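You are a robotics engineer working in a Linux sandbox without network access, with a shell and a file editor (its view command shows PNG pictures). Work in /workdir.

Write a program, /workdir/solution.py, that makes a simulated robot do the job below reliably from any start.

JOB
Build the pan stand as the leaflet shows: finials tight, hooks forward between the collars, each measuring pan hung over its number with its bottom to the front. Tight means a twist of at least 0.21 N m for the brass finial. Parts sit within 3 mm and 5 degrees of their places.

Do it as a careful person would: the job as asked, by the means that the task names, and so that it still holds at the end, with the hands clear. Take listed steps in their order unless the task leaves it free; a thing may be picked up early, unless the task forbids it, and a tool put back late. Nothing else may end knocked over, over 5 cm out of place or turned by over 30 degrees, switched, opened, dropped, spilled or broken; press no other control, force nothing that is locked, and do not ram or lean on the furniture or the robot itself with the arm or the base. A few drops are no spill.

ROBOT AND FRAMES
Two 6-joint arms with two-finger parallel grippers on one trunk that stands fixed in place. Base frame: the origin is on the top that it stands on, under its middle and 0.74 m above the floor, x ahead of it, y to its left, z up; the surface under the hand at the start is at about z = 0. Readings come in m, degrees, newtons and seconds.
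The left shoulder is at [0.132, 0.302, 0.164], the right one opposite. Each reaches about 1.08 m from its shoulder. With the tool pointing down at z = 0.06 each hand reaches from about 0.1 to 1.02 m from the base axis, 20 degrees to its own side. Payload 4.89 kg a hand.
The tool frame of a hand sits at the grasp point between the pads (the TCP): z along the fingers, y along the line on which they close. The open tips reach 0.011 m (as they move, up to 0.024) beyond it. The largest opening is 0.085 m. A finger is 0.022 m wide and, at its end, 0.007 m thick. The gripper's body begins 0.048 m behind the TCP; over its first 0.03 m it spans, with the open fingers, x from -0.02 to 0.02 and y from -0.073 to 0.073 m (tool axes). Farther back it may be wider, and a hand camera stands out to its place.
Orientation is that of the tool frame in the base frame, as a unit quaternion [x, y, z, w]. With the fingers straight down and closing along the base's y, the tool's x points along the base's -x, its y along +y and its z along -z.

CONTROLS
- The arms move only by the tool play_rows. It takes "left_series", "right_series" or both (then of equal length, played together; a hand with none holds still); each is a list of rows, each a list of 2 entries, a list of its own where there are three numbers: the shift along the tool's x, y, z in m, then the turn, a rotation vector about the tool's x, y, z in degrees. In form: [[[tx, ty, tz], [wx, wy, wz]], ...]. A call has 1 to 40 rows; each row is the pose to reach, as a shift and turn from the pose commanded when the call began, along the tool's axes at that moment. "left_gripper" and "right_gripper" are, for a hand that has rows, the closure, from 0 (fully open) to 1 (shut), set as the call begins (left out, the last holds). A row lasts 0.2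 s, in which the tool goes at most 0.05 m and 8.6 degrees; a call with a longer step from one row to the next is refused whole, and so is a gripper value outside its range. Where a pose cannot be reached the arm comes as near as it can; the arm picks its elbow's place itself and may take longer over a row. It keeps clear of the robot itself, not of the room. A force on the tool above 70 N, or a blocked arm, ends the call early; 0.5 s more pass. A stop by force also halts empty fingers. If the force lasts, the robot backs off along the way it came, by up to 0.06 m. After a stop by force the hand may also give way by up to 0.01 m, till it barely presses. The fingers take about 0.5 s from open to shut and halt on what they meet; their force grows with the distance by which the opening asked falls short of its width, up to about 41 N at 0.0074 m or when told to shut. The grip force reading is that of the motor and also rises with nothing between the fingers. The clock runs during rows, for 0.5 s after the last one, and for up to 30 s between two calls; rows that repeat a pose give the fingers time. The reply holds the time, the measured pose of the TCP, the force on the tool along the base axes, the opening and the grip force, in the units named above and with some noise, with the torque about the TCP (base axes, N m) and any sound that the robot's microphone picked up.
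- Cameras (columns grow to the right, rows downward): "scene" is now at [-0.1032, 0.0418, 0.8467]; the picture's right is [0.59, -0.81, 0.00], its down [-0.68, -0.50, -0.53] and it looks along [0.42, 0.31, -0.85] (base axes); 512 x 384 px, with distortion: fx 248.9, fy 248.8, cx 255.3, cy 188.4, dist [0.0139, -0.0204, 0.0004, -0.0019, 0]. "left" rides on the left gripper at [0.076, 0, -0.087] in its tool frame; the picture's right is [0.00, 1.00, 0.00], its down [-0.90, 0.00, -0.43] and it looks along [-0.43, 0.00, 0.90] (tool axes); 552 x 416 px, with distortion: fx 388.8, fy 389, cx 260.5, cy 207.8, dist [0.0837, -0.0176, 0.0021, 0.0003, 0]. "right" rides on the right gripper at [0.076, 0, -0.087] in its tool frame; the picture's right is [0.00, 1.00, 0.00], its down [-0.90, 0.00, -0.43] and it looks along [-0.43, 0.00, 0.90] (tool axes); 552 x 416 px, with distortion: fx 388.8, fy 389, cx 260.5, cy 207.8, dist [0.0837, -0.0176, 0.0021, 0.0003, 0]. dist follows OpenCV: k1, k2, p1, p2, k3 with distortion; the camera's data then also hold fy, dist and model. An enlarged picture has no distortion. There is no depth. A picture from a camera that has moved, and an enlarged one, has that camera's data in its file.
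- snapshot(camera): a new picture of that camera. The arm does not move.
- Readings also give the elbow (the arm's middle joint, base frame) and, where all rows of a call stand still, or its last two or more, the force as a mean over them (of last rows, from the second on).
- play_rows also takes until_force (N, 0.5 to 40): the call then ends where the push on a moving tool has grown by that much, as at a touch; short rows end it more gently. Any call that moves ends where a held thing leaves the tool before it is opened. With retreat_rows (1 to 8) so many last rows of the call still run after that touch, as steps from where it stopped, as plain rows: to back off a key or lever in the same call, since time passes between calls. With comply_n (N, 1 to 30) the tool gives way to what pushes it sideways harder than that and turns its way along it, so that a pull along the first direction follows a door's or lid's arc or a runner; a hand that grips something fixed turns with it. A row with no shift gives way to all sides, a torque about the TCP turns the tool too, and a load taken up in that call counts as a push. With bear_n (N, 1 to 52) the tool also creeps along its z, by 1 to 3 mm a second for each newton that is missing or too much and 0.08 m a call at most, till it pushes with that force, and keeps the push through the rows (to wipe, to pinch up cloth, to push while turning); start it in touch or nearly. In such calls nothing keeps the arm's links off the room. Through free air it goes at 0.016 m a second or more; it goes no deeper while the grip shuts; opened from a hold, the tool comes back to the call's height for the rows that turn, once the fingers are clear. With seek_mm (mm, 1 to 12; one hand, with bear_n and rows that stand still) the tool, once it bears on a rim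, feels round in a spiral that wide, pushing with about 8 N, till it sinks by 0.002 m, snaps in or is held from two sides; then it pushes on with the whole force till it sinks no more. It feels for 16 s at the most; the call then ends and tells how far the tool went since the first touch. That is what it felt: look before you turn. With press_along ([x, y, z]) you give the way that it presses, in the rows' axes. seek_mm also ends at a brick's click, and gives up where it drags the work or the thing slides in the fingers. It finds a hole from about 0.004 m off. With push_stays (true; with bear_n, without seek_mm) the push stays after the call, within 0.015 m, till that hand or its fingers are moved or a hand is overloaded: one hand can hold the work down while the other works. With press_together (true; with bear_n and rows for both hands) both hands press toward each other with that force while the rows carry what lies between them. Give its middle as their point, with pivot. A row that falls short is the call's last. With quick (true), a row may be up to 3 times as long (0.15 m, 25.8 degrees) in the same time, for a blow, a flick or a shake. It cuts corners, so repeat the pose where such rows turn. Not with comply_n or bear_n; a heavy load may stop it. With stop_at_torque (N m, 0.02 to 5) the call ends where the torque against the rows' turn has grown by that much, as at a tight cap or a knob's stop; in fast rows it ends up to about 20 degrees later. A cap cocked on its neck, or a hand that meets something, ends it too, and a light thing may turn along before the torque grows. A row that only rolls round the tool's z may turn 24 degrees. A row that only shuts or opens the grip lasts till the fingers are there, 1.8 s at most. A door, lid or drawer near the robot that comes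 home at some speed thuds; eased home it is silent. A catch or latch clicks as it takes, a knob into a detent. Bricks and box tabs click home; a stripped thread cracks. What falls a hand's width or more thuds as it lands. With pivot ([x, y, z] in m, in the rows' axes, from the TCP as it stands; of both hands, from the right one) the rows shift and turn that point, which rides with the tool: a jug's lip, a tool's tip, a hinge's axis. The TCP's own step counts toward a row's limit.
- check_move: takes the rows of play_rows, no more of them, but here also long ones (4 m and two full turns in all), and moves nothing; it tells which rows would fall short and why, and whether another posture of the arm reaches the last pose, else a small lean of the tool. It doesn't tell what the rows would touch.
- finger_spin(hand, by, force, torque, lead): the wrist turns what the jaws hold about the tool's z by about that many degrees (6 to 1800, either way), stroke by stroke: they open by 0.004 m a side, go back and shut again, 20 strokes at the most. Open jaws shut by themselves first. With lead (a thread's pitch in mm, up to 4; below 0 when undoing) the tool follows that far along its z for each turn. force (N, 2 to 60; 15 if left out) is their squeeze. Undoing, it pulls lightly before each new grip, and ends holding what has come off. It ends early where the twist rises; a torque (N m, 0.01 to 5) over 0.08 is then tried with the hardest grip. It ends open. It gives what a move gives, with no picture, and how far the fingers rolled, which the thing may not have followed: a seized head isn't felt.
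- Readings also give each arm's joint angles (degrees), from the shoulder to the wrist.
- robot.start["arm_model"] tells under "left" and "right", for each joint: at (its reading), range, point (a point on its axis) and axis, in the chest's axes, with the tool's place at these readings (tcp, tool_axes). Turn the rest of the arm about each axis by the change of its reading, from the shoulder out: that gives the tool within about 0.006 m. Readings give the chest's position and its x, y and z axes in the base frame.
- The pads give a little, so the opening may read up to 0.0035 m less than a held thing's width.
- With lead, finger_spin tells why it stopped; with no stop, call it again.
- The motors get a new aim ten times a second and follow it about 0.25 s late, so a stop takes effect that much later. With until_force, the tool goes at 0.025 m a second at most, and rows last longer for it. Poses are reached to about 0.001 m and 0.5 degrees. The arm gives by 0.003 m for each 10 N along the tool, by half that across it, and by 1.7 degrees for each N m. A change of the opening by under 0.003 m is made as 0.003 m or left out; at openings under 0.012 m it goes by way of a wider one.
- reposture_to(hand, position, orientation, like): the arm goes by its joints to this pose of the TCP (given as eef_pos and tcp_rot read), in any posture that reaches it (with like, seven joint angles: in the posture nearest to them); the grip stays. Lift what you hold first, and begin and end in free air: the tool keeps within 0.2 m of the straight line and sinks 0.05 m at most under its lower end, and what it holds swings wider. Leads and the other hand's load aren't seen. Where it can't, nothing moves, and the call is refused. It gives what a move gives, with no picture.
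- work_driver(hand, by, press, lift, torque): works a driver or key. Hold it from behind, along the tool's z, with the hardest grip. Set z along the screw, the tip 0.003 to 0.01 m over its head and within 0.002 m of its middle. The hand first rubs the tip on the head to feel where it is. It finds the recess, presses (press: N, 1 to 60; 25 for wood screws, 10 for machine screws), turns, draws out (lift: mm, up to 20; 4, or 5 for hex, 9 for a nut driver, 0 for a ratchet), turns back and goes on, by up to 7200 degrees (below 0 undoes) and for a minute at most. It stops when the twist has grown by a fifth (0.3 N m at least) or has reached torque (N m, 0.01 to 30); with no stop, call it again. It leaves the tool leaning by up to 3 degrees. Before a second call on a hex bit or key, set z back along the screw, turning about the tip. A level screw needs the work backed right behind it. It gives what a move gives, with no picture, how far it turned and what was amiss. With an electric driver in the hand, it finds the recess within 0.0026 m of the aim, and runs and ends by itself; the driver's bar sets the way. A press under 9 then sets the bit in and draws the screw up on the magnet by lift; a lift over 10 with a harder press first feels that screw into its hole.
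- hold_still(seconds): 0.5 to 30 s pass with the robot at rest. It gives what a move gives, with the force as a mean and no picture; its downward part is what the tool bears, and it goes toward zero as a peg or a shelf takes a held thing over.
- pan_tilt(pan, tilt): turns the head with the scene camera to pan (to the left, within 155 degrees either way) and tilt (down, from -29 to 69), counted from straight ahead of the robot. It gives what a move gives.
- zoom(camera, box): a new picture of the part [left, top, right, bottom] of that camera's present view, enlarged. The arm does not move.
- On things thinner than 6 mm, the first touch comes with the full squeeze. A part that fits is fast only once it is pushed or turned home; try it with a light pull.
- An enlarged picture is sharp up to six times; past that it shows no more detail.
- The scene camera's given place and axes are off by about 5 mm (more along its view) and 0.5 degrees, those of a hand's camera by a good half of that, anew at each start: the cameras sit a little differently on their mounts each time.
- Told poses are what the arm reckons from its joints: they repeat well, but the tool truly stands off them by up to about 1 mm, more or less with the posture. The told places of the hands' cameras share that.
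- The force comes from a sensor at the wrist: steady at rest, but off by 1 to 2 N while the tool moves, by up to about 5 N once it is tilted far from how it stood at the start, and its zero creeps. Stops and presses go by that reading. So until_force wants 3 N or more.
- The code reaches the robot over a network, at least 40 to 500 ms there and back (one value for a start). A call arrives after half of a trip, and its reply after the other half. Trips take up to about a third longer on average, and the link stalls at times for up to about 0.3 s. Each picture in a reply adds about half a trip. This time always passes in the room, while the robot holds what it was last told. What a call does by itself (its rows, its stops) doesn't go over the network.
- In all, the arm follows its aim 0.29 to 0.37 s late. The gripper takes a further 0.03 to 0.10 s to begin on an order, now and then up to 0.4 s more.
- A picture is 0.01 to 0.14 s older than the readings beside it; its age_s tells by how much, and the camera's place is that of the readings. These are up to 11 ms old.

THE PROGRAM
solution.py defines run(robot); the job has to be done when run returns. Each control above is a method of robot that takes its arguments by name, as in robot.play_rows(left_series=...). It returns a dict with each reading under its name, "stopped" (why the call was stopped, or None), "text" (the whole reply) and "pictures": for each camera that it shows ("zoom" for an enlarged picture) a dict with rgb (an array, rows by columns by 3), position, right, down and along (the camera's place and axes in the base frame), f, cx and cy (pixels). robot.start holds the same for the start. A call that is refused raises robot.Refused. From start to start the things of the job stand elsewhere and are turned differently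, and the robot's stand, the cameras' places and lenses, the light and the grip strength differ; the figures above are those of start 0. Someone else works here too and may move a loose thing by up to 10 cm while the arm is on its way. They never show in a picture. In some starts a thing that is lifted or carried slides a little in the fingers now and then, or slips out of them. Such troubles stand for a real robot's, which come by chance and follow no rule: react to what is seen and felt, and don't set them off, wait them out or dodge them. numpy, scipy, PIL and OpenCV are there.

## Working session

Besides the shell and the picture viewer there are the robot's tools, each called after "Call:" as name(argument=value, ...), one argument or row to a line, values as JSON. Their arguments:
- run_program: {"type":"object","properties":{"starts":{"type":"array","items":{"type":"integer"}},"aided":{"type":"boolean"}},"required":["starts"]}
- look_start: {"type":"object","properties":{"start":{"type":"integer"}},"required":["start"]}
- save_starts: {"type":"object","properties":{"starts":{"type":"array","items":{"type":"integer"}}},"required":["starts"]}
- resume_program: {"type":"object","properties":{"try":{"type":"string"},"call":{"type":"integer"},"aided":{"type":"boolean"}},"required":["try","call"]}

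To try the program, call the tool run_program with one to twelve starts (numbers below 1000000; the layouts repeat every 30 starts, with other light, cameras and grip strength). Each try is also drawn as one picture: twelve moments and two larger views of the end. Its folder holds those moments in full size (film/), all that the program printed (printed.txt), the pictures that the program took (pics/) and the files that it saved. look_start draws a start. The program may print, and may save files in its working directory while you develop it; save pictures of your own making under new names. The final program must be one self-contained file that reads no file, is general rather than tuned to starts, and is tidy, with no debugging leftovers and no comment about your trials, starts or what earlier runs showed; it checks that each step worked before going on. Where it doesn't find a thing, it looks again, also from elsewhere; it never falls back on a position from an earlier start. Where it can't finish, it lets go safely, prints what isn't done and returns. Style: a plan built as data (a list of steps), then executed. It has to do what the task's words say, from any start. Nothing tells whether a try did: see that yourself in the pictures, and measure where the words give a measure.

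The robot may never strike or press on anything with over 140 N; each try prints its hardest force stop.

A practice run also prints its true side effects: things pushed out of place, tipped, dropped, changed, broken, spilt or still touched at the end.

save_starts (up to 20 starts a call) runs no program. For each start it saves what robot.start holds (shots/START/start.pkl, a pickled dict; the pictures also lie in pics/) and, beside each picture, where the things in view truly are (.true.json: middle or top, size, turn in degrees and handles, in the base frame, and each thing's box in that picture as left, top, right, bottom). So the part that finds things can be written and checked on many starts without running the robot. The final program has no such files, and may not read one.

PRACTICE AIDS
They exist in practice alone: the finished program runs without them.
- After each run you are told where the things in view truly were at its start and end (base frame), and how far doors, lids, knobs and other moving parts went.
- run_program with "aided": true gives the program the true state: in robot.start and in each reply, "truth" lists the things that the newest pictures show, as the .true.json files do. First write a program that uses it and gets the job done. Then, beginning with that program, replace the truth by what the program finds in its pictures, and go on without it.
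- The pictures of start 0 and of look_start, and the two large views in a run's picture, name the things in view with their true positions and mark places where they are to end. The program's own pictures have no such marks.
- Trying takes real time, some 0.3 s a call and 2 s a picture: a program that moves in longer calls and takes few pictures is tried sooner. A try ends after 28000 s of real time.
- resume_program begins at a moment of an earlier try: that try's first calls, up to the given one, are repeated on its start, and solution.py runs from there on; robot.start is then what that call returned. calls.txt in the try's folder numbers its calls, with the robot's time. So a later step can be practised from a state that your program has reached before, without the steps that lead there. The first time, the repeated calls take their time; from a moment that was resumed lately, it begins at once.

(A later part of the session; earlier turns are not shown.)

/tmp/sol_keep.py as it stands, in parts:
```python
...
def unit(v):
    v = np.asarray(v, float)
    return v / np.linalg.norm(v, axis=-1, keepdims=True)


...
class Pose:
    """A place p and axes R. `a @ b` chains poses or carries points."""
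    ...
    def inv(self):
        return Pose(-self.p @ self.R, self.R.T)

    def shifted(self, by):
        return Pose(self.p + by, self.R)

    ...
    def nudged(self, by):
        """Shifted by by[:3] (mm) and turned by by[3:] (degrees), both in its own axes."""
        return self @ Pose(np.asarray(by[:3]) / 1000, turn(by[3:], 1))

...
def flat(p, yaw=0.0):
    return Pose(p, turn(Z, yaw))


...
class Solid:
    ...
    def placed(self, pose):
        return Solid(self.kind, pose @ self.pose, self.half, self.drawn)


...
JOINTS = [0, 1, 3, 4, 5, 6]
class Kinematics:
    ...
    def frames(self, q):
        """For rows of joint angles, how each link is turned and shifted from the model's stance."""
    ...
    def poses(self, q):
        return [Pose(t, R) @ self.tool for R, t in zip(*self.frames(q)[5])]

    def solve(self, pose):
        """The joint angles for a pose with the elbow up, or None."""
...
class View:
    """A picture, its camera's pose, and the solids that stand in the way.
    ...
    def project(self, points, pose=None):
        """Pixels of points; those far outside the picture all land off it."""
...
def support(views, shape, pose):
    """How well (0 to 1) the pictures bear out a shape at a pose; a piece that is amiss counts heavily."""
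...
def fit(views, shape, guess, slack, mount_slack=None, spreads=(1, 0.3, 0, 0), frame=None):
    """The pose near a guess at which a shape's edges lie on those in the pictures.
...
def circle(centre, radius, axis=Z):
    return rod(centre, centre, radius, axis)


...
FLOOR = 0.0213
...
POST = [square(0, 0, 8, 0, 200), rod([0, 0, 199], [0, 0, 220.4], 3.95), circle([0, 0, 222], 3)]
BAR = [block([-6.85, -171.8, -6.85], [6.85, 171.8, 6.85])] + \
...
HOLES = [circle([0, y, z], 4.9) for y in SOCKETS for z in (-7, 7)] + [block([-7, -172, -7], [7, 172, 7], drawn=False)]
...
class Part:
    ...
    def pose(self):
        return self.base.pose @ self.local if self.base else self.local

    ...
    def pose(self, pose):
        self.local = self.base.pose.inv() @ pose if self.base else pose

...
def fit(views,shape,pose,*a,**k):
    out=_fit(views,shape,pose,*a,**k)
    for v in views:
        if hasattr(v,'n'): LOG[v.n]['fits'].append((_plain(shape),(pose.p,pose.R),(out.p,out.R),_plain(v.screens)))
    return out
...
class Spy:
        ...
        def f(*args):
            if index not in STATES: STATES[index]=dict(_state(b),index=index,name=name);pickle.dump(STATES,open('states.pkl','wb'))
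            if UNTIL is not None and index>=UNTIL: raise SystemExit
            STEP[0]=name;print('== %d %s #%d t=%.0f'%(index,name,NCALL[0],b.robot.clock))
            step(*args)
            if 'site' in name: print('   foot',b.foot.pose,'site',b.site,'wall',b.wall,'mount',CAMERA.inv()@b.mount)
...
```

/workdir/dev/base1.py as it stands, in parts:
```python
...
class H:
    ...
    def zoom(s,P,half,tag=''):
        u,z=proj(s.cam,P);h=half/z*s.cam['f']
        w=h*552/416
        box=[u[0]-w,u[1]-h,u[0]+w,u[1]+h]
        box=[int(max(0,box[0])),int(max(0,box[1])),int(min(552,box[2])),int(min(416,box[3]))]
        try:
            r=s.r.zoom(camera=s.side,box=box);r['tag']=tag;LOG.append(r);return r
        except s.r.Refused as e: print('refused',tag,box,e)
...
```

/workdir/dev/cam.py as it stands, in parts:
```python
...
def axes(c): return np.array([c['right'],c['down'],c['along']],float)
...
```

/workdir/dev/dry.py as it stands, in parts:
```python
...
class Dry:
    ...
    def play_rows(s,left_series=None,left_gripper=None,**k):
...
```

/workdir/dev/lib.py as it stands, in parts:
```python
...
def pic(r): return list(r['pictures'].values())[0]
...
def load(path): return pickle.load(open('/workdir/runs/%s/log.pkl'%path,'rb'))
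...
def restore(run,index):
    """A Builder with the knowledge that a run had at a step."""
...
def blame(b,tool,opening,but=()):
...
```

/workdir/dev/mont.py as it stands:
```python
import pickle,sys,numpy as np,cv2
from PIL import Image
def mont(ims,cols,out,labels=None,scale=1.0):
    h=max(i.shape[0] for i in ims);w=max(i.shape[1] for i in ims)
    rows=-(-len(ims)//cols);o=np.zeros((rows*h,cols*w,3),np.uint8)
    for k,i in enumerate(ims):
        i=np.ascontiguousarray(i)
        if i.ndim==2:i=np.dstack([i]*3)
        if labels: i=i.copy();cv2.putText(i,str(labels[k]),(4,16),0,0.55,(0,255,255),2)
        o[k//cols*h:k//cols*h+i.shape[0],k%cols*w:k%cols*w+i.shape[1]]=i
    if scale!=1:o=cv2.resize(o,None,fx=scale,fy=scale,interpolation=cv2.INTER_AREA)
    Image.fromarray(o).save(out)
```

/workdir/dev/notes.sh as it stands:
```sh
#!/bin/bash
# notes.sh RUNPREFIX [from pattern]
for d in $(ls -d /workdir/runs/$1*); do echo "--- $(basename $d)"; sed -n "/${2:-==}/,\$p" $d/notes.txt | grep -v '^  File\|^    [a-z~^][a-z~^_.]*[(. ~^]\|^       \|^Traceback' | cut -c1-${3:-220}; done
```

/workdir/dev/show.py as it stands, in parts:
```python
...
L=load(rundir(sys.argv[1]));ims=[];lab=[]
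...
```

View /workdir/pics/a.png

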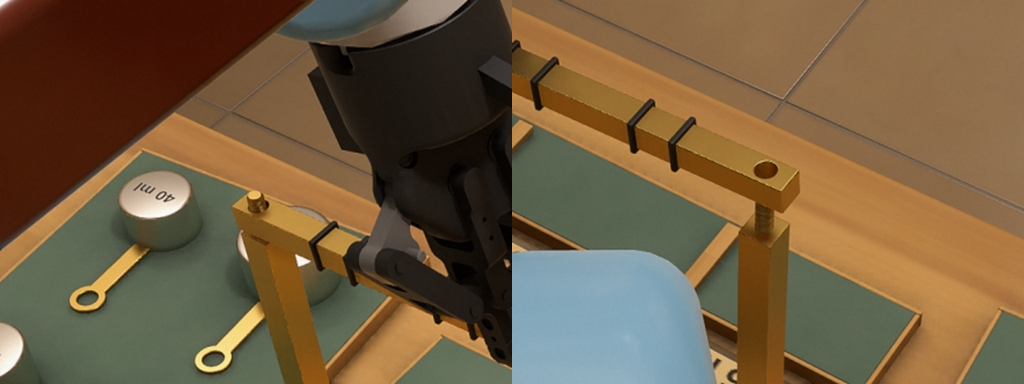

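```bash
cd /workdir/dev; sed -n 60,111p lib.py; cat show.py
```

```text
                rows.append(J);res.append(m);W.append(w)
        J=np.vstack(rows);m=np.concatenate(res);w=np.concatenate(W);st=np.zeros(len(free))
        cur=np.array([par[n]-p0[n] for n in free])
        for _ in range(5):
            t=w/(1+((m+J@st)/(0.5*blur))**2)/(0.5*blur)**2*0.25
            Hm=(J.T*t)@J+np.eye(len(free))/prior**2
            st=-np.linalg.solve(Hm,(J.T*t)@m+cur/prior**2)
        for n,s in zip(free,st): par[n]+=s
    sd=np.sqrt(np.diag(np.linalg.inv(Hm)))
    return par,dict(zip(free,sd))
def show(par,sd): print('  '.join('%s=%.2f(%.2f)'%(n,par[n],sd[n]) for n in sd))
def load(path): return pickle.load(open('/workdir/runs/%s/log.pkl'%path,'rb'))
def truths(L,name):
    best=[]
    for r in L:
        t=[x for x in r.get('truth',[]) if x['name']==name]
        if len(t)>len(best): best=t
    return best
def toolof(r):
    h=r['hand'];return Pose(h['left_eef_pos'],Rotation.from_quat(h['left_tcp_rot']).as_matrix()),h['left_opening']
def mkview(r,mount=CAMERA):
    T,o=toolof(r);v=View(pic(r),T@mount,finger_screens(T,o));v.tool=T;return v
def unplain(L): return [Solid(k,Pose(p,R),h,d) for k,p,R,h,d in L]
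def logview(e):
    rgb=cv2.imdecode(e['rgb'],1);R=e['pose'][1]
    v=View(dict(rgb=rgb,position=e['pose'][0],right=R[:,0],down=R[:,1],along=R[:,2],f=e['f'][0],fy=e['f'][1],cx=e['centre'][0],cy=e['centre'][1],dist=e['dist']))
    v.pose=Pose(*e['pose']);v.tool=Pose(*e['tool']);v.screens=finger_screens(v.tool,e['opening']);return v
def rundir(s):
    return s if '_' in str(s) else sorted(os.path.basename(d) for d in glob.glob('/workdir/runs/*_start%s'%s))[-1]
class Fake:
    Refused=RuntimeError
def restore(run,index):
    """A Builder with the knowledge that a run had at a step."""
    run=sorted(glob.glob('/workdir/runs/%s*'%run))[-1];S=pickle.load(open(run+'/states.pkl','rb'))[index]
    r=Fake();r.start={**S['start'],**S['reply'],'pictures':{'left':S['lens']}};b=Builder(r)
    for k,v in S['poses'].items(): setattr(b,k,Pose(*v))
    for k,v in S['other'].items(): setattr(b,k,v)
    for k,v in S['parts'].items(): b.parts[k].pose=v and Pose(*v)
    for k,v in S['bases'].items():
        if v: b.parts[k].rest(b.parts[v],b.parts[v].pose.inv()@b.parts[k].pose)
    b.fixtures=unplain(S['fixtures']);b.hand.aim=Pose(*S['aim']);return b
def blame(b,tool,opening,but=()):
    q=b.hand.kin.solve(tool)
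    if q is None: return 'unreachable'
    out={'self':b.hand.kin.clearance(q,[])[0]}
    for k,s in enumerate(b.fixtures): out['fix%d'%k]=b.hand.kin.clearance(q,[s])[0]
    f=finger_balls(opening)
    for n,p in b.parts.items():
        if p.pose is not None and p not in but:
            out[n]=b.hand.kin.clearance(q,p.solids())[0]
            out['f '+n]=0.008+4*min((s.distance(tool@f[:,:3])-f[:,3]).min() for s in p.solids())
    return ', '.join('%s %.0f'%(k,v*1000) for k,v in sorted(out.items(),key=lambda kv:kv[1])[:2] if v<0.03)
from lib import *
# usage: show.py start n n n...  (r suffix: raw; f: film frame)
L=load(rundir(sys.argv[1]));ims=[];lab=[]
for a in sys.argv[2:]:
    n=int(a.rstrip('r'));e=L[n];v=logview(e);im=v.rgb
    if not a.endswith('r'):
        for sh,p0,p1,scr in e['fits'][-2:]:
            v.screens=unplain(scr);v.rgb=im;im=overlay(v,[(unplain(sh),Pose(*p1))])
    ims.append(im);lab.append('%s %s'%(a,e['step']))
mont(ims,min(3,len(ims)),'/workdir/pics/a.png',lab)
```

```bash
cd /workdir/dev; python3 show.py 030_start74 42 43 45 53 54r 55; cat > v43.py <<'E'
from lib import *
import json
for n,sg in((196,1),(197,-1)):
    d=json.load(open('../runs/031_start74/pics/%d_zoom.json'%n));d['rgb']=cv2.imread('../runs/031_start74/pics/%d_zoom.png'%n)[...,::-1].copy()
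    d.setdefault('f',d.get('fx'));v=View(d)
    c=np.array([0.365,0.623,FLOOR] if sg>0 else [0.356,0.303,FLOOR])
    rail=flat([0.361,0.4625,0.2395],-1.6).nudged([0,0,0,-3.9,0,0]);v.screens=[s.placed(rail) for s in BAR[:1]] if sg<0 else []
    post=fit([v],POST,flat(c,-2),(8,8,0,0,0,1));v.screens=[]
    sh=post.p-c;r=fit([v],BAR+HOLES[:4],rail.shifted(sh),(3,3,0,0,1,0.2))
    print(n,sh,support([v],POST,post),support([v],BAR,r),'hole-stud',post.inv()@(r@[0,sg*0.16,-0.007])*1000)
E
python3 v43.py
```

```text
196 [-0.003 -0.001  0.   ] 0.5480899752249234 0.35128518750953364 hole-stud [  0.806  -1.674 200.332]
197 [-0.003  0.001  0.   ] 0.3897513991570324 0.6779051204913122 hole-stud [  1.105  -1.662 222.061]
```

View /workdir/pics/a.png

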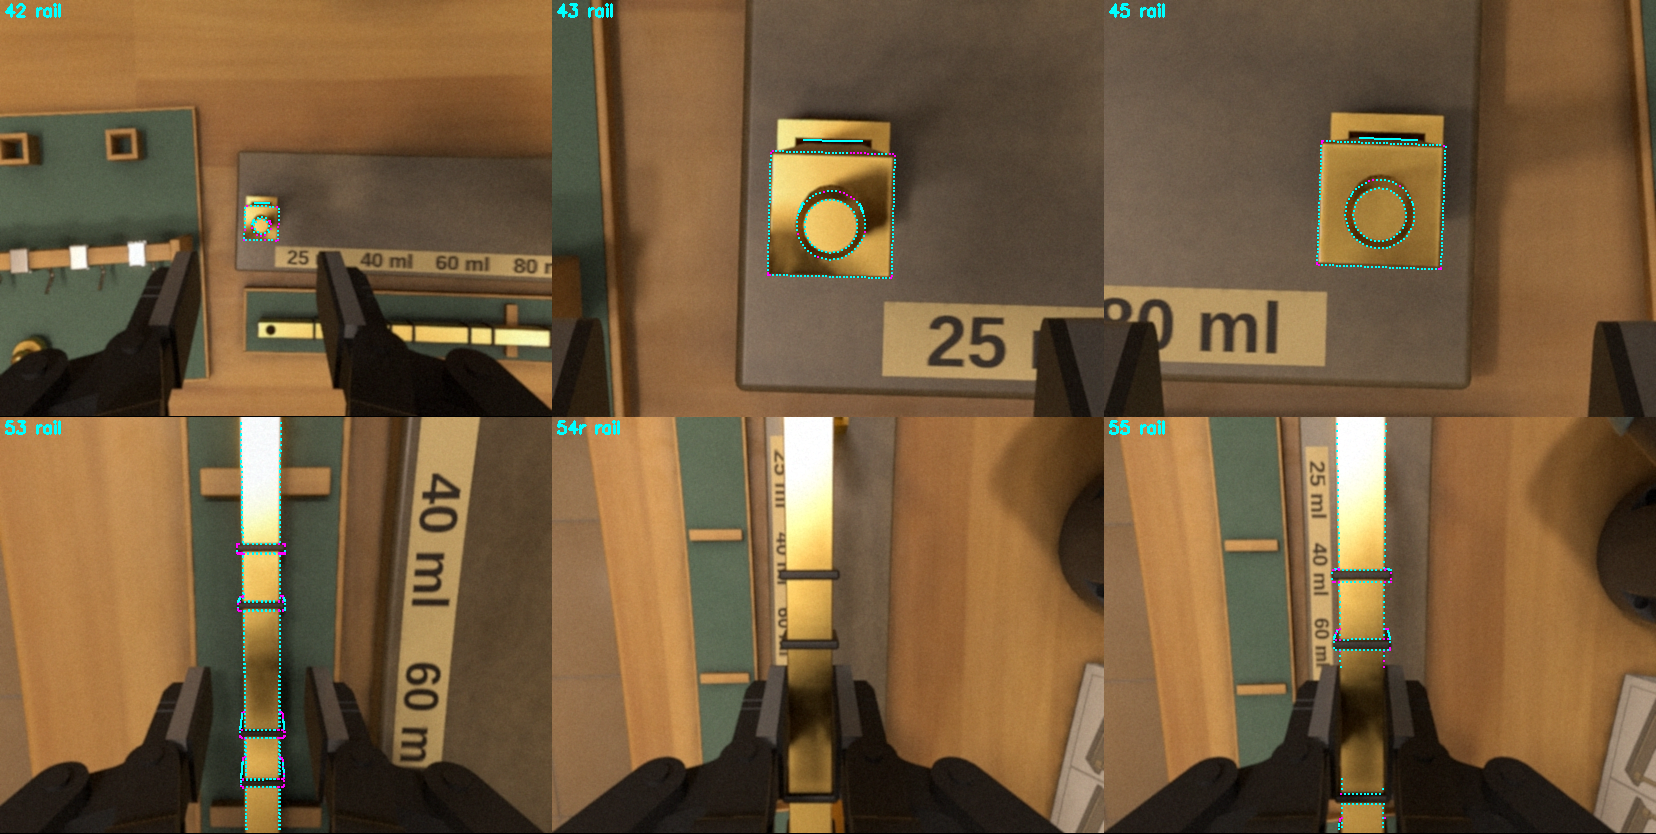

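```bash
cd /workdir; dev/notes.sh 030_start71 "== 2" 130 | head -22; dev/notes.sh 030_start80 "== 9" 170 | head -16;  dev/notes.sh 030_start72 "== 18" 200 | head -16; dev/notes.sh 030_start73 "== 19" 170 | head -14; grep -h "foot.*site\|refit rail board" runs/030*/notes.txt | cut -c1-150
```

```text
--- 030_start71
== 2 finding the parts #4 t=13
   spot hook board [0, 1] [0.56 0.32 0.24] [334.4 219.1   1.8] mm [-4.86 -0.07 -0.23] deg
   spot finial 1 [0, 1] [0.88 0.66 0.38] [424.9 161.2  12. ] mm [0. 0. 0.] deg
   spot finial 2 [0, 1] [0.92 0.65 0.4 ] [433.4 260.9  12. ] mm [0. 0. 0.] deg
   spot foot [0, 1, 2, 3] [0.68 0.39 0.29] [260.4 567.1   0. ] mm [0.83 0.   0.  ] deg
   spot rail [0, 1, 2, 3] [0.6  0.59 0.43] [455.8 571.4  19.5] mm [-23.85   0.58  -3.95] deg
   spot rail board [0, 1, 2, 3] [0.7  0.28 0.16] [422.  567.5   0.7] mm [-0.03 -0.05 -0.  ] deg
   spot pan board [0, 1, 2, 3] [0.86 0.56 0.55] [331.9 902.6   1.4] mm [-3.25 -0.29  0.44] deg
   spot 25 ml pan [0, 1, 2, 3] [0.66 0.56 0.29] [283.4 857.9  36. ] mm [176.29   0.     0.  ] deg
   spot 40 ml pan [0, 1, 2, 3] [0.37 0.32 0.3 ] FAILED
   spot 40 ml pan [4] [0.61 0.42 0.41] [447.7 948.1  40.5] mm [175.88   0.     0.  ] deg
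   spot 60 ml pan [0, 1, 2, 3] [0.57 0.49 0.38] FAILED
   spot 60 ml pan [5] [0.53 0.48 0.39] FAILED
   spot 60 ml pan [6] [0.52 0.4  0.39] FAILED
   spot 60 ml pan [7] [0.58 0.43 0.39] FAILED
finding the parts: the 60 ml pan is not to be seen
== 2 finding the parts #20 t=55
   spot hook board [8, 9] [0.58 0.3  0.25] [334.3 219.6   2. ] mm [-4.92 -0.02 -0.  ] deg
   spot finial 1 [8, 9] [0.9  0.67 0.41] [424.7 161.9  12. ] mm [0. 0. 0.] deg
   spot finial 2 [8, 9] [0.93 0.67 0.43] [433.2 261.4  12. ] mm [0. 0. 0.] deg
   spot foot [8, 9, 10, 11] [0.62 0.34 0.27] [260.4 567.3   0. ] mm [1.01 0.   0.  ] deg
--- 030_start80
== 9 post 2 #89 t=219
   refit post 2 [32] 0.82  [ 0. -0.  0.] mm [ 0.38 -0.01 -0.03] deg
   refit post 2 [33] 0.49  [ 0.4 -0.  -0. ] mm [ 0.21 -0.08  0.  ] deg
   refit post 2 [32, 33] 0.55  [ 0. -0. -0.] mm [-0.1  -0.02 -0.  ] deg
   inspect 37 [0.08] [0. 0. 0.] mm [0. 0. 0.] deg
post 2: the post 2 is not in the fingers as it should be
== 9 post 2 #106 t=254
   inspect 41 [0.06] [0. 0. 0.] mm [0. 0. 0.] deg
post 2: the post 2 is not in the fingers as it should be
== 9 post 2 #113 t=262
   inspect 45 [0.06] [0. 0. 0.] mm [0. 0. 0.] deg
post 2: the post 2 is not in the fingers as it should be
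Not done: post 2, rail, finial 1, finial 2, hook 1, hook 2, hook 3, hook 4, 25 ml pan, 40 ml pan, 60 ml pan, 80 ml pan
--- 030_start72
== 18 40 ml pan #345 t=956
   refit rail [118, 119] 0.47  [0.1 0.3 0. ] mm [-0.12  0.    0.  ] deg
   refit hook 3 [118, 119] 0.57  [ 0.1 -1.3  0.2] mm [0.2  2.06 0.65] deg
   seen True True [  0.1 -35.    9.4] mm [-0.46  1.57  0.54] deg
   refit 40 ml pan [120] 0.77  [-0.3 -0.3  0. ] mm [0.63 0.   0.  ] deg
   refit 40 ml pan [121] 0.71  [-0.5 -0.   0. ] mm [0.12 0.   0.  ] deg
   refit 40 ml pan [120, 121] 0.70  [0.4 0.  0. ] mm [-0.06  0.    0.  ] deg
   refit 40 ml pan [122] 0.07 FAILED [-3.6  0.3  0. ] mm [-1.05  0.    0.  ] deg
   spot 40 ml pan [122] [0.17 0.15 0.14] FAILED
   spot 40 ml pan [123] [0.84 0.84 0.57] [450.8 912.6  40.5] mm [-177.83    0.      0.  ] deg
   refit 40 ml pan [124] 0.77  [-0.7  0.4  0. ] mm [0.64 0.   0.  ] deg
   refit 40 ml pan [125] 0.68  [-0.1 -0.1  0. ] mm [0.13 0.   0.  ] deg
   refit 40 ml pan [124, 125] 0.72  [0.1 0.1 0. ] mm [-0.11  0.    0.  ] deg
   width 0.0459
   #372 play_rows | stopped in row 6 (left hand): the held thing left the tool; the commanded pose is now the measured one
--- 030_start73
== 19 60 ml pan #354 t=954
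   refit rail [124, 125] 0.42  [ 0.  -0.3  0. ] mm [0.12 0.   0.  ] deg
   refit hook 2 [124, 125] 0.64  [-0.2 -1.3  0.1] mm [0.95 1.95 0.04] deg
   seen True True [-0.  36.7  9.4] mm [ 0.27  1.64 -0.08] deg
   refit 60 ml pan [126] 0.57 FAILED [ 0.1 -0.8  0. ] mm [0.91 0.   0.  ] deg
   spot 60 ml pan [126] [0.57 0.57 0.42] FAILED
   spot 60 ml pan [127] [0.82 0.82 0.65] [280.5 949.8  44.7] mm [-179.99    0.      0.  ] deg
   refit 60 ml pan [128] 0.60 FAILED [-0.3  0.3  0. ] mm [0.08 0.   0.  ] deg
   spot 60 ml pan [128] [0.6 0.6 0.6] FAILED
   spot 60 ml pan [129] [0.82 0.65 0.38] [280.1 949.8  44.7] mm [179.8   0.    0. ] deg
   refit 60 ml pan [130] 0.61  [-0.9  0.3  0. ] mm [0.37 0.   0.  ] deg
   refit 60 ml pan [131] 0.56 FAILED [-0.  -0.3  0. ] mm [0.11 0.   0.  ] deg
   refit 60 ml pan [132] 0.59 FAILED [-0.  -0.1  0. ] mm [0.02 0.   0.  ] deg
   refit rail board [0, 1, 2, 3] 0.73  [1.8 3.1 0. ] mm [0.06 0.   0.  ] deg
   foot [302.1 508.    0. ] mm [-2.08  0.    0.  ] deg site [347.1 508.    0. ] mm [3.92 0.   0.  ] deg wall -0.23599999999999982 mount [ 3.2  2.4 -0.
   foot [302.1 508.    0. ] mm [-2.08  0.    0.  ] deg site [347.1 508.    0. ] mm [3.92 0.   0.  ] deg wall -0.23599999999999982 mount [ 3.2  2.4 -0.
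   refit rail board [0, 1, 2, 3] 0.82  [-2.5  2.4  0. ] mm [-0.14  0.    0.  ] deg
   foot [285.8 416.9   0. ] mm [4.2 0.  0. ] deg site [353.3 416.9   0. ] mm [4.2 0.  0. ] deg wall -0.22999999999999982 mount [ 0.7 -0.5 -6. ] mm [0.
   foot [285.8 416.9   0. ] mm [4.2 0.  0. ] deg site [353.3 416.9   0. ] mm [4.2 0.  0. ] deg wall -0.22999999999999982 mount [ 0.7 -0.5 -6. ] mm [0.
   refit rail board [0, 1, 2, 3] 0.67  [ 1.9 -3.1  0. ] mm [-0.21  0.    0.  ] deg
   foot [214.6 461.6   0. ] mm [1.6 0.  0. ] deg site [304.6 446.6   0. ] mm [-0.4  0.   0. ] deg wall -0.28799999999999987 mount [-2.8 -0.5  5.9] mm 
   foot [214.6 461.6   0. ] mm [1.6 0.  0. ] deg site [304.6 446.6   0. ] mm [-0.4  0.   0. ] deg wall -0.28799999999999987 mount [-2.8 -0.5  5.9] mm 
   refit rail board [0, 1, 2, 3] 0.71  [-0.7 -1.7  0. ] mm [-0.05  0.    0.  ] deg
   foot [288.  514.2   0. ] mm [1.17 0.   0.  ] deg site [370.5 514.2   0. ] mm [0.17 0.   0.  ] deg wall -0.2239999999999998 mount [-0.5  1.5 -0.5] m
   refit rail board [18] 0.42  [0.  0.7 1.9] mm [ 0.06  0.01 -0.08] deg
   refit rail board [19] 0.58  [-0.2 -0.2 -1. ] mm [ 0.15  0.18 -0.94] deg
   refit rail board [18, 19] 0.59  [-0.  -0.   0.1] mm [ 0.02  0.08 -0.16] deg
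   refit rail board [20] 0.70  [0.1 0.5 0.4] mm [-0.41  0.01  0.04] deg
   foot [288.  514.2   0. ] mm [1.17 0.   0.  ] deg site [370.5 514.2   0. ] mm [0.17 0.   0.  ] deg wall -0.2239999999999998 mount [-0.5  1.5 -0.5] m
   refit rail board [0, 1, 2, 3] 0.64  [ 1.6 -2.6  0. ] mm [-0.17  0.    0.  ] deg
   foot [240.2 561.8   0. ] mm [-1.13  0.    0.  ] deg site [300.2 543.8   0. ] mm [5.87 0.   0.  ] deg wall -0.28999999999999987 mount [-1.9  2.7 -3.
   foot [240.2 561.8   0. ] mm [-1.13  0.    0.  ] deg site [300.2 543.8   0. ] mm [5.87 0.   0.  ] deg wall -0.28999999999999987 mount [-1.9  2.7 -3.
   refit rail board [0, 1, 2, 3] 0.63  [2.1 1.3 0. ] mm [-0.03  0.    0.  ] deg
   foot [273.1 462.8   0. ] mm [-4.61  0.    0.  ] deg site [363.1 462.8   0. ] mm [-1.61  0.    0.  ] deg wall -0.23199999999999982 mount [ 1.4 -1.4 
   refit rail board [18] 0.49  [-0.1  0.   1.2] mm [-0.11 -0.01 -0.32] deg
   refit rail board [19] 0.52  [-0.3  0.1 -0.4] mm [ 0.18  0.02 -0.43] deg
   refit rail board [18, 19] 0.52  [ 0.2 -0.1  0.1] mm [-0.14 -0.06 -0.01] deg
   refit rail board [20] 0.64  [ 0.2 -0.3 -0.1] mm [-0.04  0.01  0.01] deg
   foot [273.1 462.8   0. ] mm [-4.61  0.    0.  ] deg site [363.1 462.8   0. ] mm [-1.61  0.    0.  ] deg wall -0.23199999999999982 mount [ 1.4 -1.4 
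   refit rail board [0, 1, 2, 3] 0.81  [ 1.3 -2.9  0. ] mm [0.35 0.   0.  ] deg
   foot [287.3 462.5   0. ] mm [4.41 0.   0.  ] deg site [347.3 462.5   0. ] mm [4.41 0.   0.  ] deg wall -0.23999999999999982 mount [-2.7 -0.7  0.6] 
   foot [287.3 462.5   0. ] mm [4.41 0.   0.  ] deg site [347.3 462.5   0. ] mm [4.41 0.   0.  ] deg wall -0.23999999999999982 mount [-2.7 -0.7  0.6] 
   refit rail board [0, 1, 2, 3] 0.68  [ 1.3 -0.3  0. ] mm [-0.14  0.    0.  ] deg
   foot [300.5 564.6   0. ] mm [-6.16  0.    0.  ] deg site [360.5 570.6   0. ] mm [-6.16  0.    0.  ] deg wall -0.23599999999999982 mount [-0.5  0.9 
   foot [300.5 564.6   0. ] mm [-6.16  0.    0.  ] deg site [360.5 570.6   0. ] mm [-6.16  0.    0.  ] deg wall -0.23599999999999982 mount [-0.5  0.9 
   refit rail board [0, 1, 2, 3] 0.74  [-0.4  4.6  0. ] mm [0. 0. 0.] deg
   foot [223.3 471.5   0. ] mm [-1.55  0.    0.  ] deg site [313.3 471.5   0. ] mm [0.45 0.   0.  ] deg wall -0.28799999999999987 mount [-0.7 -0.5  3.
   foot [223.3 471.5   0. ] mm [-1.55  0.    0.  ] deg site [313.3 471.5   0. ] mm [0.45 0.   0.  ] deg wall -0.28799999999999987 mount [-0.7 -0.5  3.
   refit rail board [0, 1, 2, 3] 0.85  [-1.1  1.   0. ] mm [-0.06  0.    0.  ] deg
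   foot [306.3 423.7   0. ] mm [-16.19   0.     0.  ] deg site [358.8 399.7   0. ] mm [-3.19  0.    0.  ] deg wall -0.23199999999999982 mount [-1.3 -0
   foot [306.3 423.7   0. ] mm [-16.19   0.     0.  ] deg site [358.8 399.7   0. ] mm [-3.19  0.    0.  ] deg wall -0.23199999999999982 mount [-1.3 -0
   refit rail board [0, 1, 2, 3] 0.63  [-2.8  2.6  0. ] mm [0.16 0.   0.  ] deg
   foot [285.  407.4   0. ] mm [1.13 0.   0.  ] deg site [345.  398.4   0. ] mm [-0.87  0.    0.  ] deg wall -0.23799999999999982 mount [ 2.4 -1.7 -0.
   foot [285.  407.4   0. ] mm [1.13 0.   0.  ] deg site [345.  398.4   0. ] mm [-0.87  0.    0.  ] deg wall -0.23799999999999982 mount [ 2.4 -1.7 -0.
```

```bash
cd /workdir/dev; cat > v44.py <<'E'
from lib import *
for run,idx,ns in(('030_start89',10,(40,41,42,43)),('030_start88',10,(40,41))):
    b=restore(run,idx);L=load(run)
    for n in ns:
        T=Pose(*L[n]['tool'])
        print(run,n,L[n]['call'],T,'|',blame(b,T,0.032),'|',blame(b,T@Pose(0.03*Z),0.032,[b.rail]),np.round(b.hand.kin.solve(T)))
E
python3 v44.py; sed -n '106,116p' ../runs/030_start89/calls.txt; grep -n -i "leant\|lean" ../runs/030*/notes.txt | grep -v "hardest press of base, trunk or arm so far: 39 N *$" | grep leant| cut -c1-200;  python3 show.py 030_start80 33 35r 37 
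```

```text
030_start89 40 108 [448.6 436.2 100.9] mm [ -91.64  -15.11 -179.95] deg |  |  [-31.  -5. 132. 119.  77.  56.]
030_start89 41 110 [447.3 427.   70.1] mm [ -91.73  -14.38 -179.86] deg |  | post 2 15, f rail board 29 [-30.  -1. 135. 126.  78.  58.]
030_start89 42 116 [446.9 435.3 101.6] mm [-91.21 -14.06 179.9 ] deg |  |  [-31.  -5. 133. 120.  78.  57.]
030_start89 43 118 [446.  428.1  72.5] mm [ -91.31  -14.95 -179.99] deg |  | post 2 18 [-30.  -2. 135. 125.  77.  58.]
030_start88 40 103 [531.7 445.6  82.7] mm [  92.84  -24.91 -179.71] deg |  |  [ -7.  12. 123. 137. 115. -94.]
030_start88 41 105 [529.7 458.4  55. ] mm [ 93.17 -24.9  179.55] deg |  | post 2 15, f rail board 17 [ -9.  15. 126. 144. 115. -96.]
106 256.0 s zoom
107 262.5 s play_rows
108 263.0 s snapshot
109 265.3 s play_rows
110 265.8 s snapshot
111 267.8 s play_rows
112 270.6 s play_rows
113 273.0 s play_rows
114 274.9 s play_rows
115 276.5 s play_rows
116 277.0 s snapshot
```

View /workdir/pics/a.png

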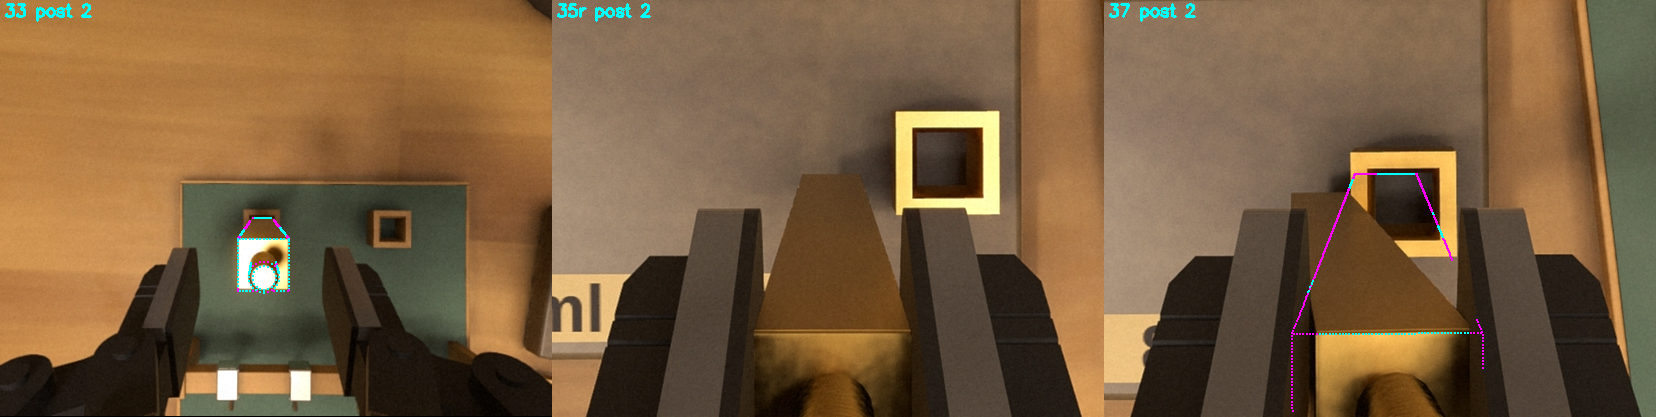

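```bash
cd /workdir; cat > solution.py <<'E'
import numpy as np,pickle
def run(robot):
    L=[robot.start]
    L.append(robot.pan_tilt(pan=45,tilt=55))
    L.append(robot.snapshot(camera='scene'))
    L.append(robot.zoom(camera='scene',box=[128,96,384,288]))
    r=robot.play_rows(right_series=[[[0,0,0],[0,0,0]]])
    pickle.dump(L,open('L.pkl','wb'))
E
```

```text
(no output)
```

Call:
resume_program(
  try="030_start89",
  call=112,
)

```text
start 89: the program ran to its end; ended at 275 s after 4 calls; force stops 0; side effects: ps post0 is still touched; picture: runs/032_start89/film.png
truly, at the start (base frame, m): limestone foot middle [0.285, 0.407, 0.024], turned 91.0 degrees; square brass post middle [0.312, 0.021, 0.123], turned 92.0 degrees; square brass post middle [0.308, 0.121, 0.123], turned 92.0 degrees; collared brass rail middle [0.446, 0.42, 0.025], turned 89.0 degrees; saddle hook middle [0.427, 0.004, 0.049], turned 92.0 degrees; saddle hook middle [0.425, 0.052, 0.049], turned 92.0 degrees; saddle hook middle [0.423, 0.099, 0.049], turned 92.0 degrees; saddle hook middle [0.421, 0.147, 0.049], turned 92.0 degrees; tiny measuring pan middle [0.303, 0.716, 0.024], turned -85.0 degrees; large measuring pan middle [0.46, 0.729, 0.029], turned -85.0 degrees; brass finial middle [0.516, 0.012, 0.027], turned -98.0 degrees; brass finial middle [0.503, 0.129, 0.027], turned 92.0 degrees; hook board middle [0.41, 0.075, 0.037], turned 92.0 degrees; rail board middle [0.446, 0.42, 0.009], turned 89.0 degrees; pan board middle [0.375, 0.772, 0.006], turned 95.0 degrees
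truly, at the end (base frame, m): limestone foot middle [0.341, 0.399, 0.024], turned 89.0 degrees; square brass post middle [0.339, 0.239, 0.132], turned 89.0 degrees; collared brass rail middle [0.446, 0.42, 0.025], turned 89.0 degrees; saddle hook middle [0.427, 0.004, 0.049], turned 92.0 degrees; saddle hook middle [0.425, 0.052, 0.049], turned 92.0 degrees; saddle hook middle [0.423, 0.099, 0.049], turned 92.0 degrees; saddle hook middle [0.421, 0.147, 0.049], turned 92.0 degrees; tiny measuring pan middle [0.303, 0.716, 0.024], turned -85.0 degrees; large measuring pan middle [0.46, 0.729, 0.029], turned -85.0 degrees; brass finial middle [0.516, 0.012, 0.027], turned -98.0 degrees; brass finial middle [0.503, 0.129, 0.027], turned 92.0 degrees; rail board middle [0.446, 0.42, 0.009], turned 89.0 degrees; hook board middle [0.41, 0.075, 0.037], turned 92.0 degrees; pan board middle [0.375, 0.772, 0.006], turned 95.0 degrees
```

```bash
cd /workdir/dev; cp /tmp/sol_keep.py ../solution.py; cat > v45.py <<'E'
from lib import *
L=pickle.load(open('../runs/032_start89/L.pkl','rb'));b=restore('030_start89',10);kin=b.hand.kin
q=np.array(L[0]['left_joint angles'])[JOINTS];T=kin.poses(q)[0];print(q,T,L[0]['left_eef_pos'],blame(b,T,0.032,[b.rail]))
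fr=kin.frames([q]);ims=[]
for r in L[2:4]:
    v=View(pic(r));im=cv2.resize(v.rgb,None,fx=1.6,fy=1.6);im0=im.copy()
    for k,(R,t) in enumerate(fr[:5]):
        for c in kin.arm[kin.link_of==k][::2]:
            p=R[0]@c[:3]+t[0];u=v.project(p)*1.6;cv2.circle(im,tuple(int(a) for a in u),int(1.6*c[3]*v.f[0]/np.linalg.norm(p-v.pose.p)),[(255,0,0),(0,255,0),(0,255,255),(255,255,0),(255,0,255)][k],1)
    for n in('post 1','post 2'):
        cv2.circle(im,tuple(int(a) for a in v.project(b.parts[n].pose@[0,0,0.222])*1.6),4,(255,255,255),1)
    ims.append(im)
    if r is L[2]:
      for n in('post 1','post 2'):
        tip=b.parts[n].pose@[0,0,0.222]
        print(n,[(k,round((np.linalg.norm(kin.arm[kin.link_of==k,:3]@R[0].T+t[0]-tip,axis=1)-kin.arm[kin.link_of==k,3]).min(),3)) for k,(R,t) in enumerate(fr[:5])])
mont(ims,2,'../pics/a.png')
E
python3 v45.py
```

```text
[-28.8   2.4 137.4 132.9  77.5  58.7] [449.1 421.3  42.8] mm [ -91.8   -14.25 -179.47] deg [0.4495, 0.4211, 0.0432] post 2 16
post 1 [(0, np.float64(0.271)), (1, np.float64(0.158)), (2, np.float64(0.269)), (3, np.float64(0.154)), (4, np.float64(0.143))]
post 2 [(0, np.float64(0.255)), (1, np.float64(0.264)), (2, np.float64(0.025)), (3, np.float64(0.017)), (4, np.float64(0.08))]
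```

View /workdir/pics/a.png

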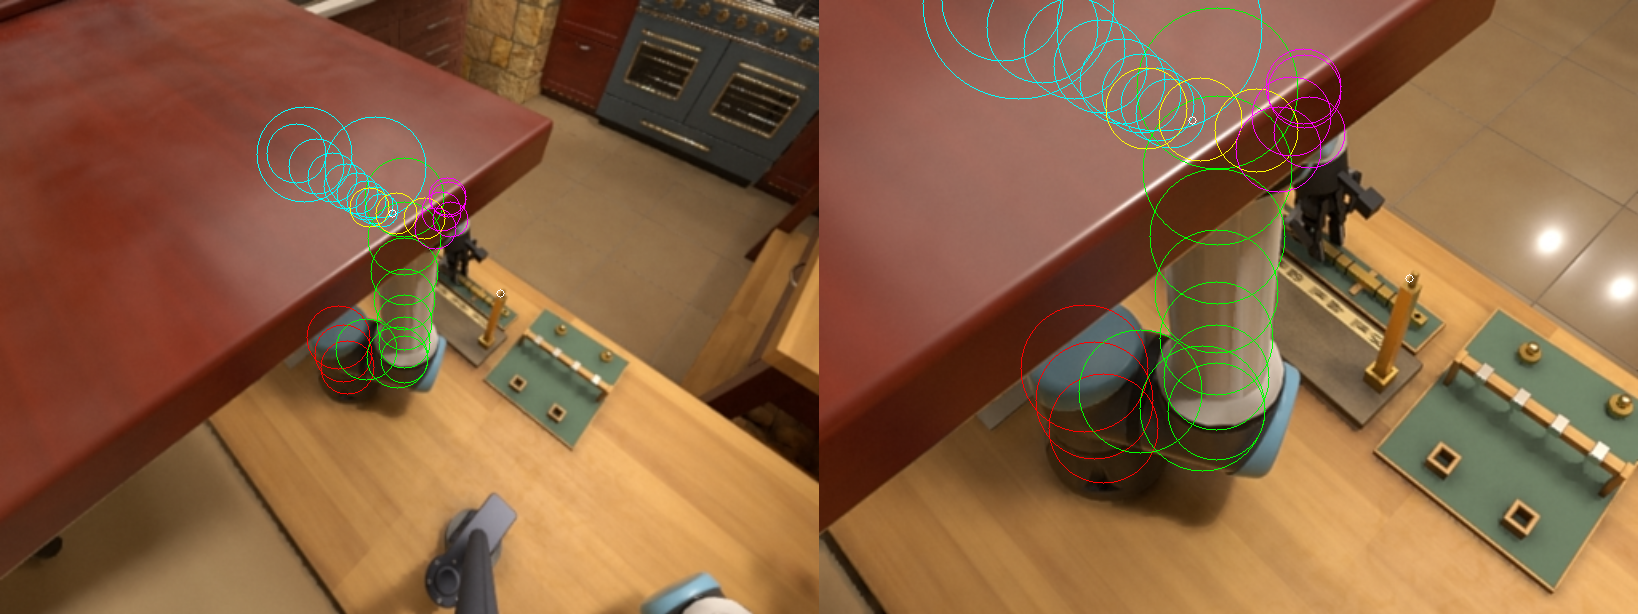

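```bash
cd /workdir/dev; cat >> v45.py <<'E'
R,t=fr[2];R=R[0];t=t[0];base,sh,el,wr,kn,fl=kin.points;side=-kin.axes[1];f=unit((wr-el)-side*((wr-el)@side));n=np.cross(side,f)
tip=(b.parts['post 2'].pose@[0,0,0.222]-t)@R-wr
print('tip in forearm frame: along',tip@f,'side',tip@side,'perp',tip@n,'| elbow side',(el-wr)@side,'knuckle side',(kn-wr)@side,'base side',(base-wr)@side)
b=restore('030_start88',10);L=load('030_start88')
for n in(42,43):
    T=Pose(*L[n]['tool']);q=b.hand.kin.solve(T);print(T,q,blame(b,T,0.014,[b.rail]));g=Pose(*L[n]['grip']);print(T@g)
    fr=kin.frames([q])
    for y in(-0.172,0.172):
        tip=T@g@[0,y,0];print([(k,round(float((np.linalg.norm(kin.arm[kin.link_of==k,:3]@R[0].T+t[0]-tip,axis=1)-kin.arm[kin.link_of==k,3]).min()),3)) for k,(R,t) in enumerate(fr[:5])])
E
python3 v45.py | tail -9; ls ../runs/030_start88/film; grep -A12 "== 10" ../runs/030_start88/notes.txt | tail -3 | cut -c1-200; python3 - <<'E'
from mont import mont
import cv2,glob
fs=sorted(glob.glob('../runs/030_start88/film/*'))
mont([cv2.imread(f)[...,::-1] for f in fs[-5:-1]],2,'../pics/a.png')
E
```

```text
tip in forearm frame: along 0.0640357217131535 side 0.008425685577061293 perp 0.004433955086525504 | elbow side 3.084091876459478e-05 knuckle side 0.1269983433370016 base side -0.007002428605455404
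[389.3 407.7 277.9] mm [ 61.4    0.08 -90.14] deg [ -0.601  25.974  89.362  25.496 119.202 -90.161] 
[369.3 409.  277.9] mm [-3.6  -0.09 -0.13] deg
[(0, 0.297), (1, 0.172), (2, 0.225), (3, 0.221), (4, 0.146)]
[(0, 0.304), (1, 0.331), (2, 0.208), (3, 0.23), (4, 0.239)]
[374.5 398.3 273. ] mm [ 61.4    0.08 -90.14] deg [  0.404  24.754  92.01   26.922 118.196 -90.157] 
[354.5 399.6 273. ] mm [-3.6  -0.09 -0.13] deg
[(0, 0.288), (1, 0.17), (2, 0.23), (3, 0.221), (4, 0.146)]
[(0, 0.286), (1, 0.322), (2, 0.21), (3, 0.232), (4, 0.239)]
00_0s.png
01_16s.png
02_49s.png
03_74s.png
04_101s.png
05_123s.png
06_138s.png
07_166s.png
08_198s.png
09_236s.png
10_266s.png
11_301s.png
   refit post 1 [46, 47] 0.12 FAILED [ 0. -0.  0.] mm [0.54 2.05 1.32] deg
rail: the post 1 is not in its socket
Not done: rail, finial 1, finial 2, hook 1, hook 2, hook 3, hook 4, 25 ml pan, 40 ml pan, 60 ml pan, 80 ml pan
```

View /workdir/pics/a.png

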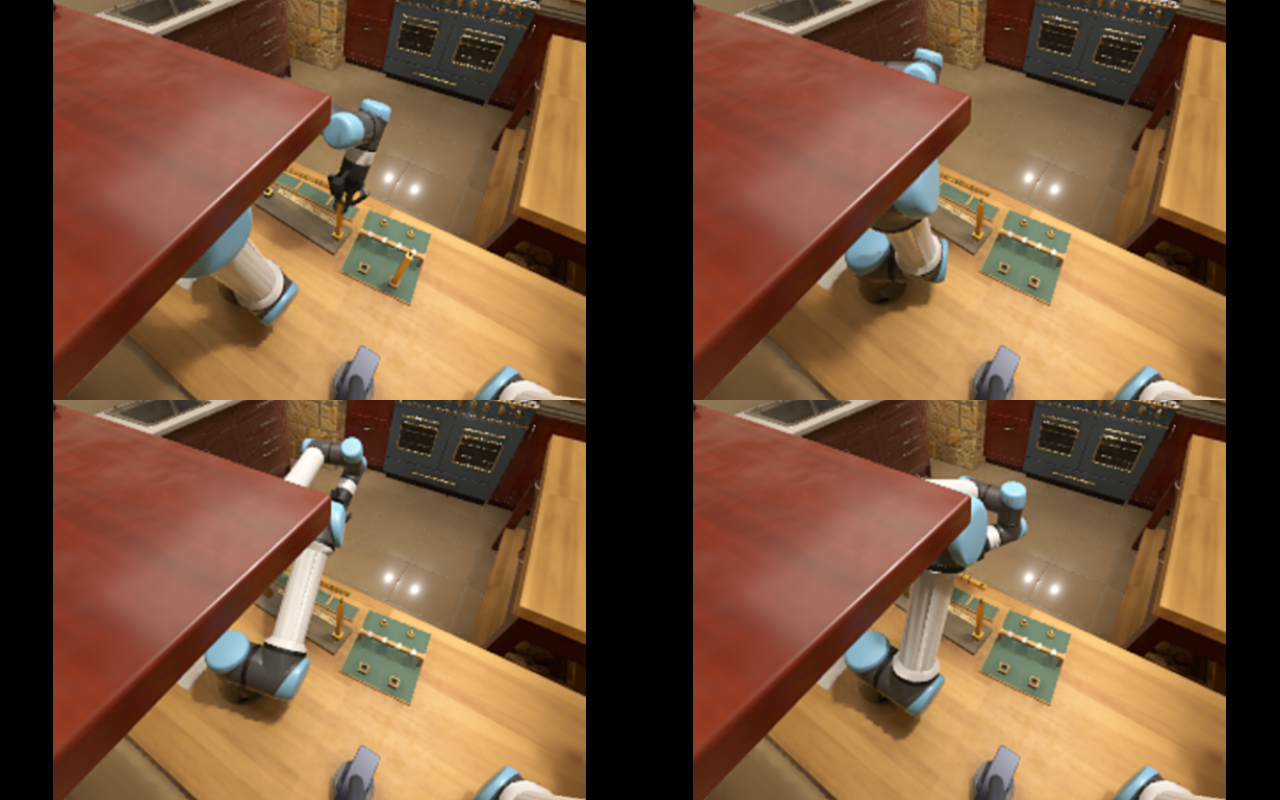

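```bash
cd /workdir; cat > solution.py <<'E'
import numpy as np
from scipy.spatial.transform import Rotation
def run(robot):
    r=robot.snapshot(camera='scene');p=r['pictures']['scene']
    for t in r['truth']:
        if 'brass rail' in t['name']: print(t);c=np.array(t['centre'])
    for y in(-0.16,0.16):
            q=c+[0,y,0]-p['position'];u=p['f']*(q@p['right'])/(q@p['along'])+p['cx'];v=p['f']*(q@p['down'])/(q@p['along'])+p['cy']
            robot.zoom(camera='scene',box=[int(u-32),int(v-24),int(u+32),int(v+24)])
    robot.snapshot(camera='left')
    R=Rotation.from_quat(robot.start['left_tcp_rot']).as_matrix()
    for dz in(0,2,2,2,2,2,2,2,-2,-2,-2,-2,-2,-2,-2,-1,-1):
        r=robot.play_rows(left_series=[[(np.array([0,0,dz/1000])@R).tolist(),[0,0,0]]]*3)
        print(dz,r['left_eef_pos'][2],r['left_wrist_force'],r['left_torque'],r['left_opening'])
E
```

```text
(no output)
```

Call:
resume_program(
  try="030_start65",
  call=147,
  aided=true,
)

```text
start 65: the program ran to its end; ended at 300 s after 21 calls; force stops 0; side effects: ps rail is still touched; picture: runs/033_start65/film.png
truly, at the start (base frame, m): limestone foot middle [0.286, 0.417, 0.024], turned 94.0 degrees; square brass post middle [0.297, 0.022, 0.123], turned 95.0 degrees; square brass post middle [0.289, 0.122, 0.123], turned 95.0 degrees; collared brass rail middle [0.418, 0.451, 0.009], turned 90.0 degrees; saddle hook middle [0.413, 0.01, 0.049], turned 95.0 degrees; saddle hook middle [0.409, 0.058, 0.049], turned 95.0 degrees; saddle hook middle [0.405, 0.106, 0.049], turned 95.0 degrees; saddle hook middle [0.401, 0.154, 0.049], turned 95.0 degrees; large measuring pan middle [0.456, 0.7, 0.029], turned -90.0 degrees; brass finial middle [0.492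, 0.039, 0.027], turned 95.0 degrees; brass finial middle [0.483, 0.138, 0.027], turned 95.0 degrees; rail board middle [0.47, 0.42, 0.009], turned 90.0 degrees; hook board middle [0.393, 0.081, 0.037], turned 95.0 degrees; pan board middle [0.375, 0.75, 0.006], turned 90.0 degrees
truly, at the end (base frame, m): limestone foot middle [0.35, 0.417, 0.024], turned 94.0 degrees; square brass post middle [0.362, 0.257, 0.132], turned 94.0 degrees; collared brass rail middle [0.351, 0.418, 0.239], turned 91.0 degrees; saddle hook middle [0.413, 0.01, 0.049], turned 95.0 degrees; saddle hook middle [0.409, 0.058, 0.049], turned 95.0 degrees; saddle hook middle [0.405, 0.106, 0.049], turned 95.0 degrees; saddle hook middle [0.401, 0.154, 0.049], turned 95.0 degrees; brass finial middle [0.492, 0.039, 0.027], turned 95.0 degrees; brass finial middle [0.483, 0.138, 0.027], turned 95.0 degrees; rail board middle [0.47, 0.42, 0.009], turned 90.0 degrees; hook board middle [0.393, 0.081, 0.037], turned 95.0 degrees
{'name': 'collared brass rail', 'centre': [0.352, 0.418, 0.239], 'size': [0.344, 0.018, 0.018], 'yaw': 91.0, 'tilt': 4, 'foot_top_z': [0.219, 0.26]}
0 0.2396 [-4.2, 1.6, 1.9] [-0.49, -0.01, 0.06] 0.0149
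2 0.2417 [-4.7, 1.6, 0.5] [-0.24, -0.04, 0.0] 0.0149
2 0.2433 [-4.4, 1.6, 0.2] [-0.19, -0.02, 0.02] 0.0143
2 0.245 [-4.5, 1.8, -0.7] [-0.09, 0.0, 0.04] 0.0143
2 0.2467 [-4.9, 1.8, -1.8] [0.05, 0.04, 0.01] 0.0139
2 0.2488 [-4.7, 1.7, -3.0] [0.21, 0.06, 0.02] 0.0139
2 0.2509 [-4.4, 1.6, -3.2] [0.22, 0.07, 0.02] 0.0139
2 0.2525 [-4.5, 1.5, -2.7] [0.21, 0.02, 0.0] 0.0139
-2 0.2511 [-4.5, 1.4, -2.5] [0.19, -0.01, -0.02] 0.0139
-2 0.2486 [-4.5, 1.8, -2.3] [0.17, -0.02, 0.04] 0.0139
-2 0.2477 [-4.4, 1.9, -0.7] [-0.06, -0.05, 0.06] 0.0139
-2 0.2455 [-4.7, 1.9, 0.4] [-0.26, 0.0, 0.05] 0.0139
-2 0.2434 [-4.7, 1.6, 1.9] [-0.45, -0.05, 0.02] 0.0143
-2 0.2419 [-4.5, 2.0, 1.6] [-0.47, 0.0, 0.06] 0.0143
-2 0.2394 [-4.3, 1.6, 1.5] [-0.48, 0.06, 0.04] 0.0149
-1 0.2391 [-4.3, 1.7, 3.2] [-0.46, 0.07, 0.03] 0.0149
-1 0.239 [-3.9, 2.0, 7.9] [-0.44, 0.12, 0.05] 0.0149
```

```bash
cd /workdir; cp /tmp/sol_keep.py solution.py; python3 - <<'E'
import sys;sys.path.insert(0,'dev')
from mont import mont
import glob,cv2
fs=sorted(glob.glob('runs/033_start65/pics/*.png'))[1:]
mont([cv2.imread(f)[...,::-1] for f in fs[:3]],3,'pics/a.png')
E
```

```text
(no output)
```

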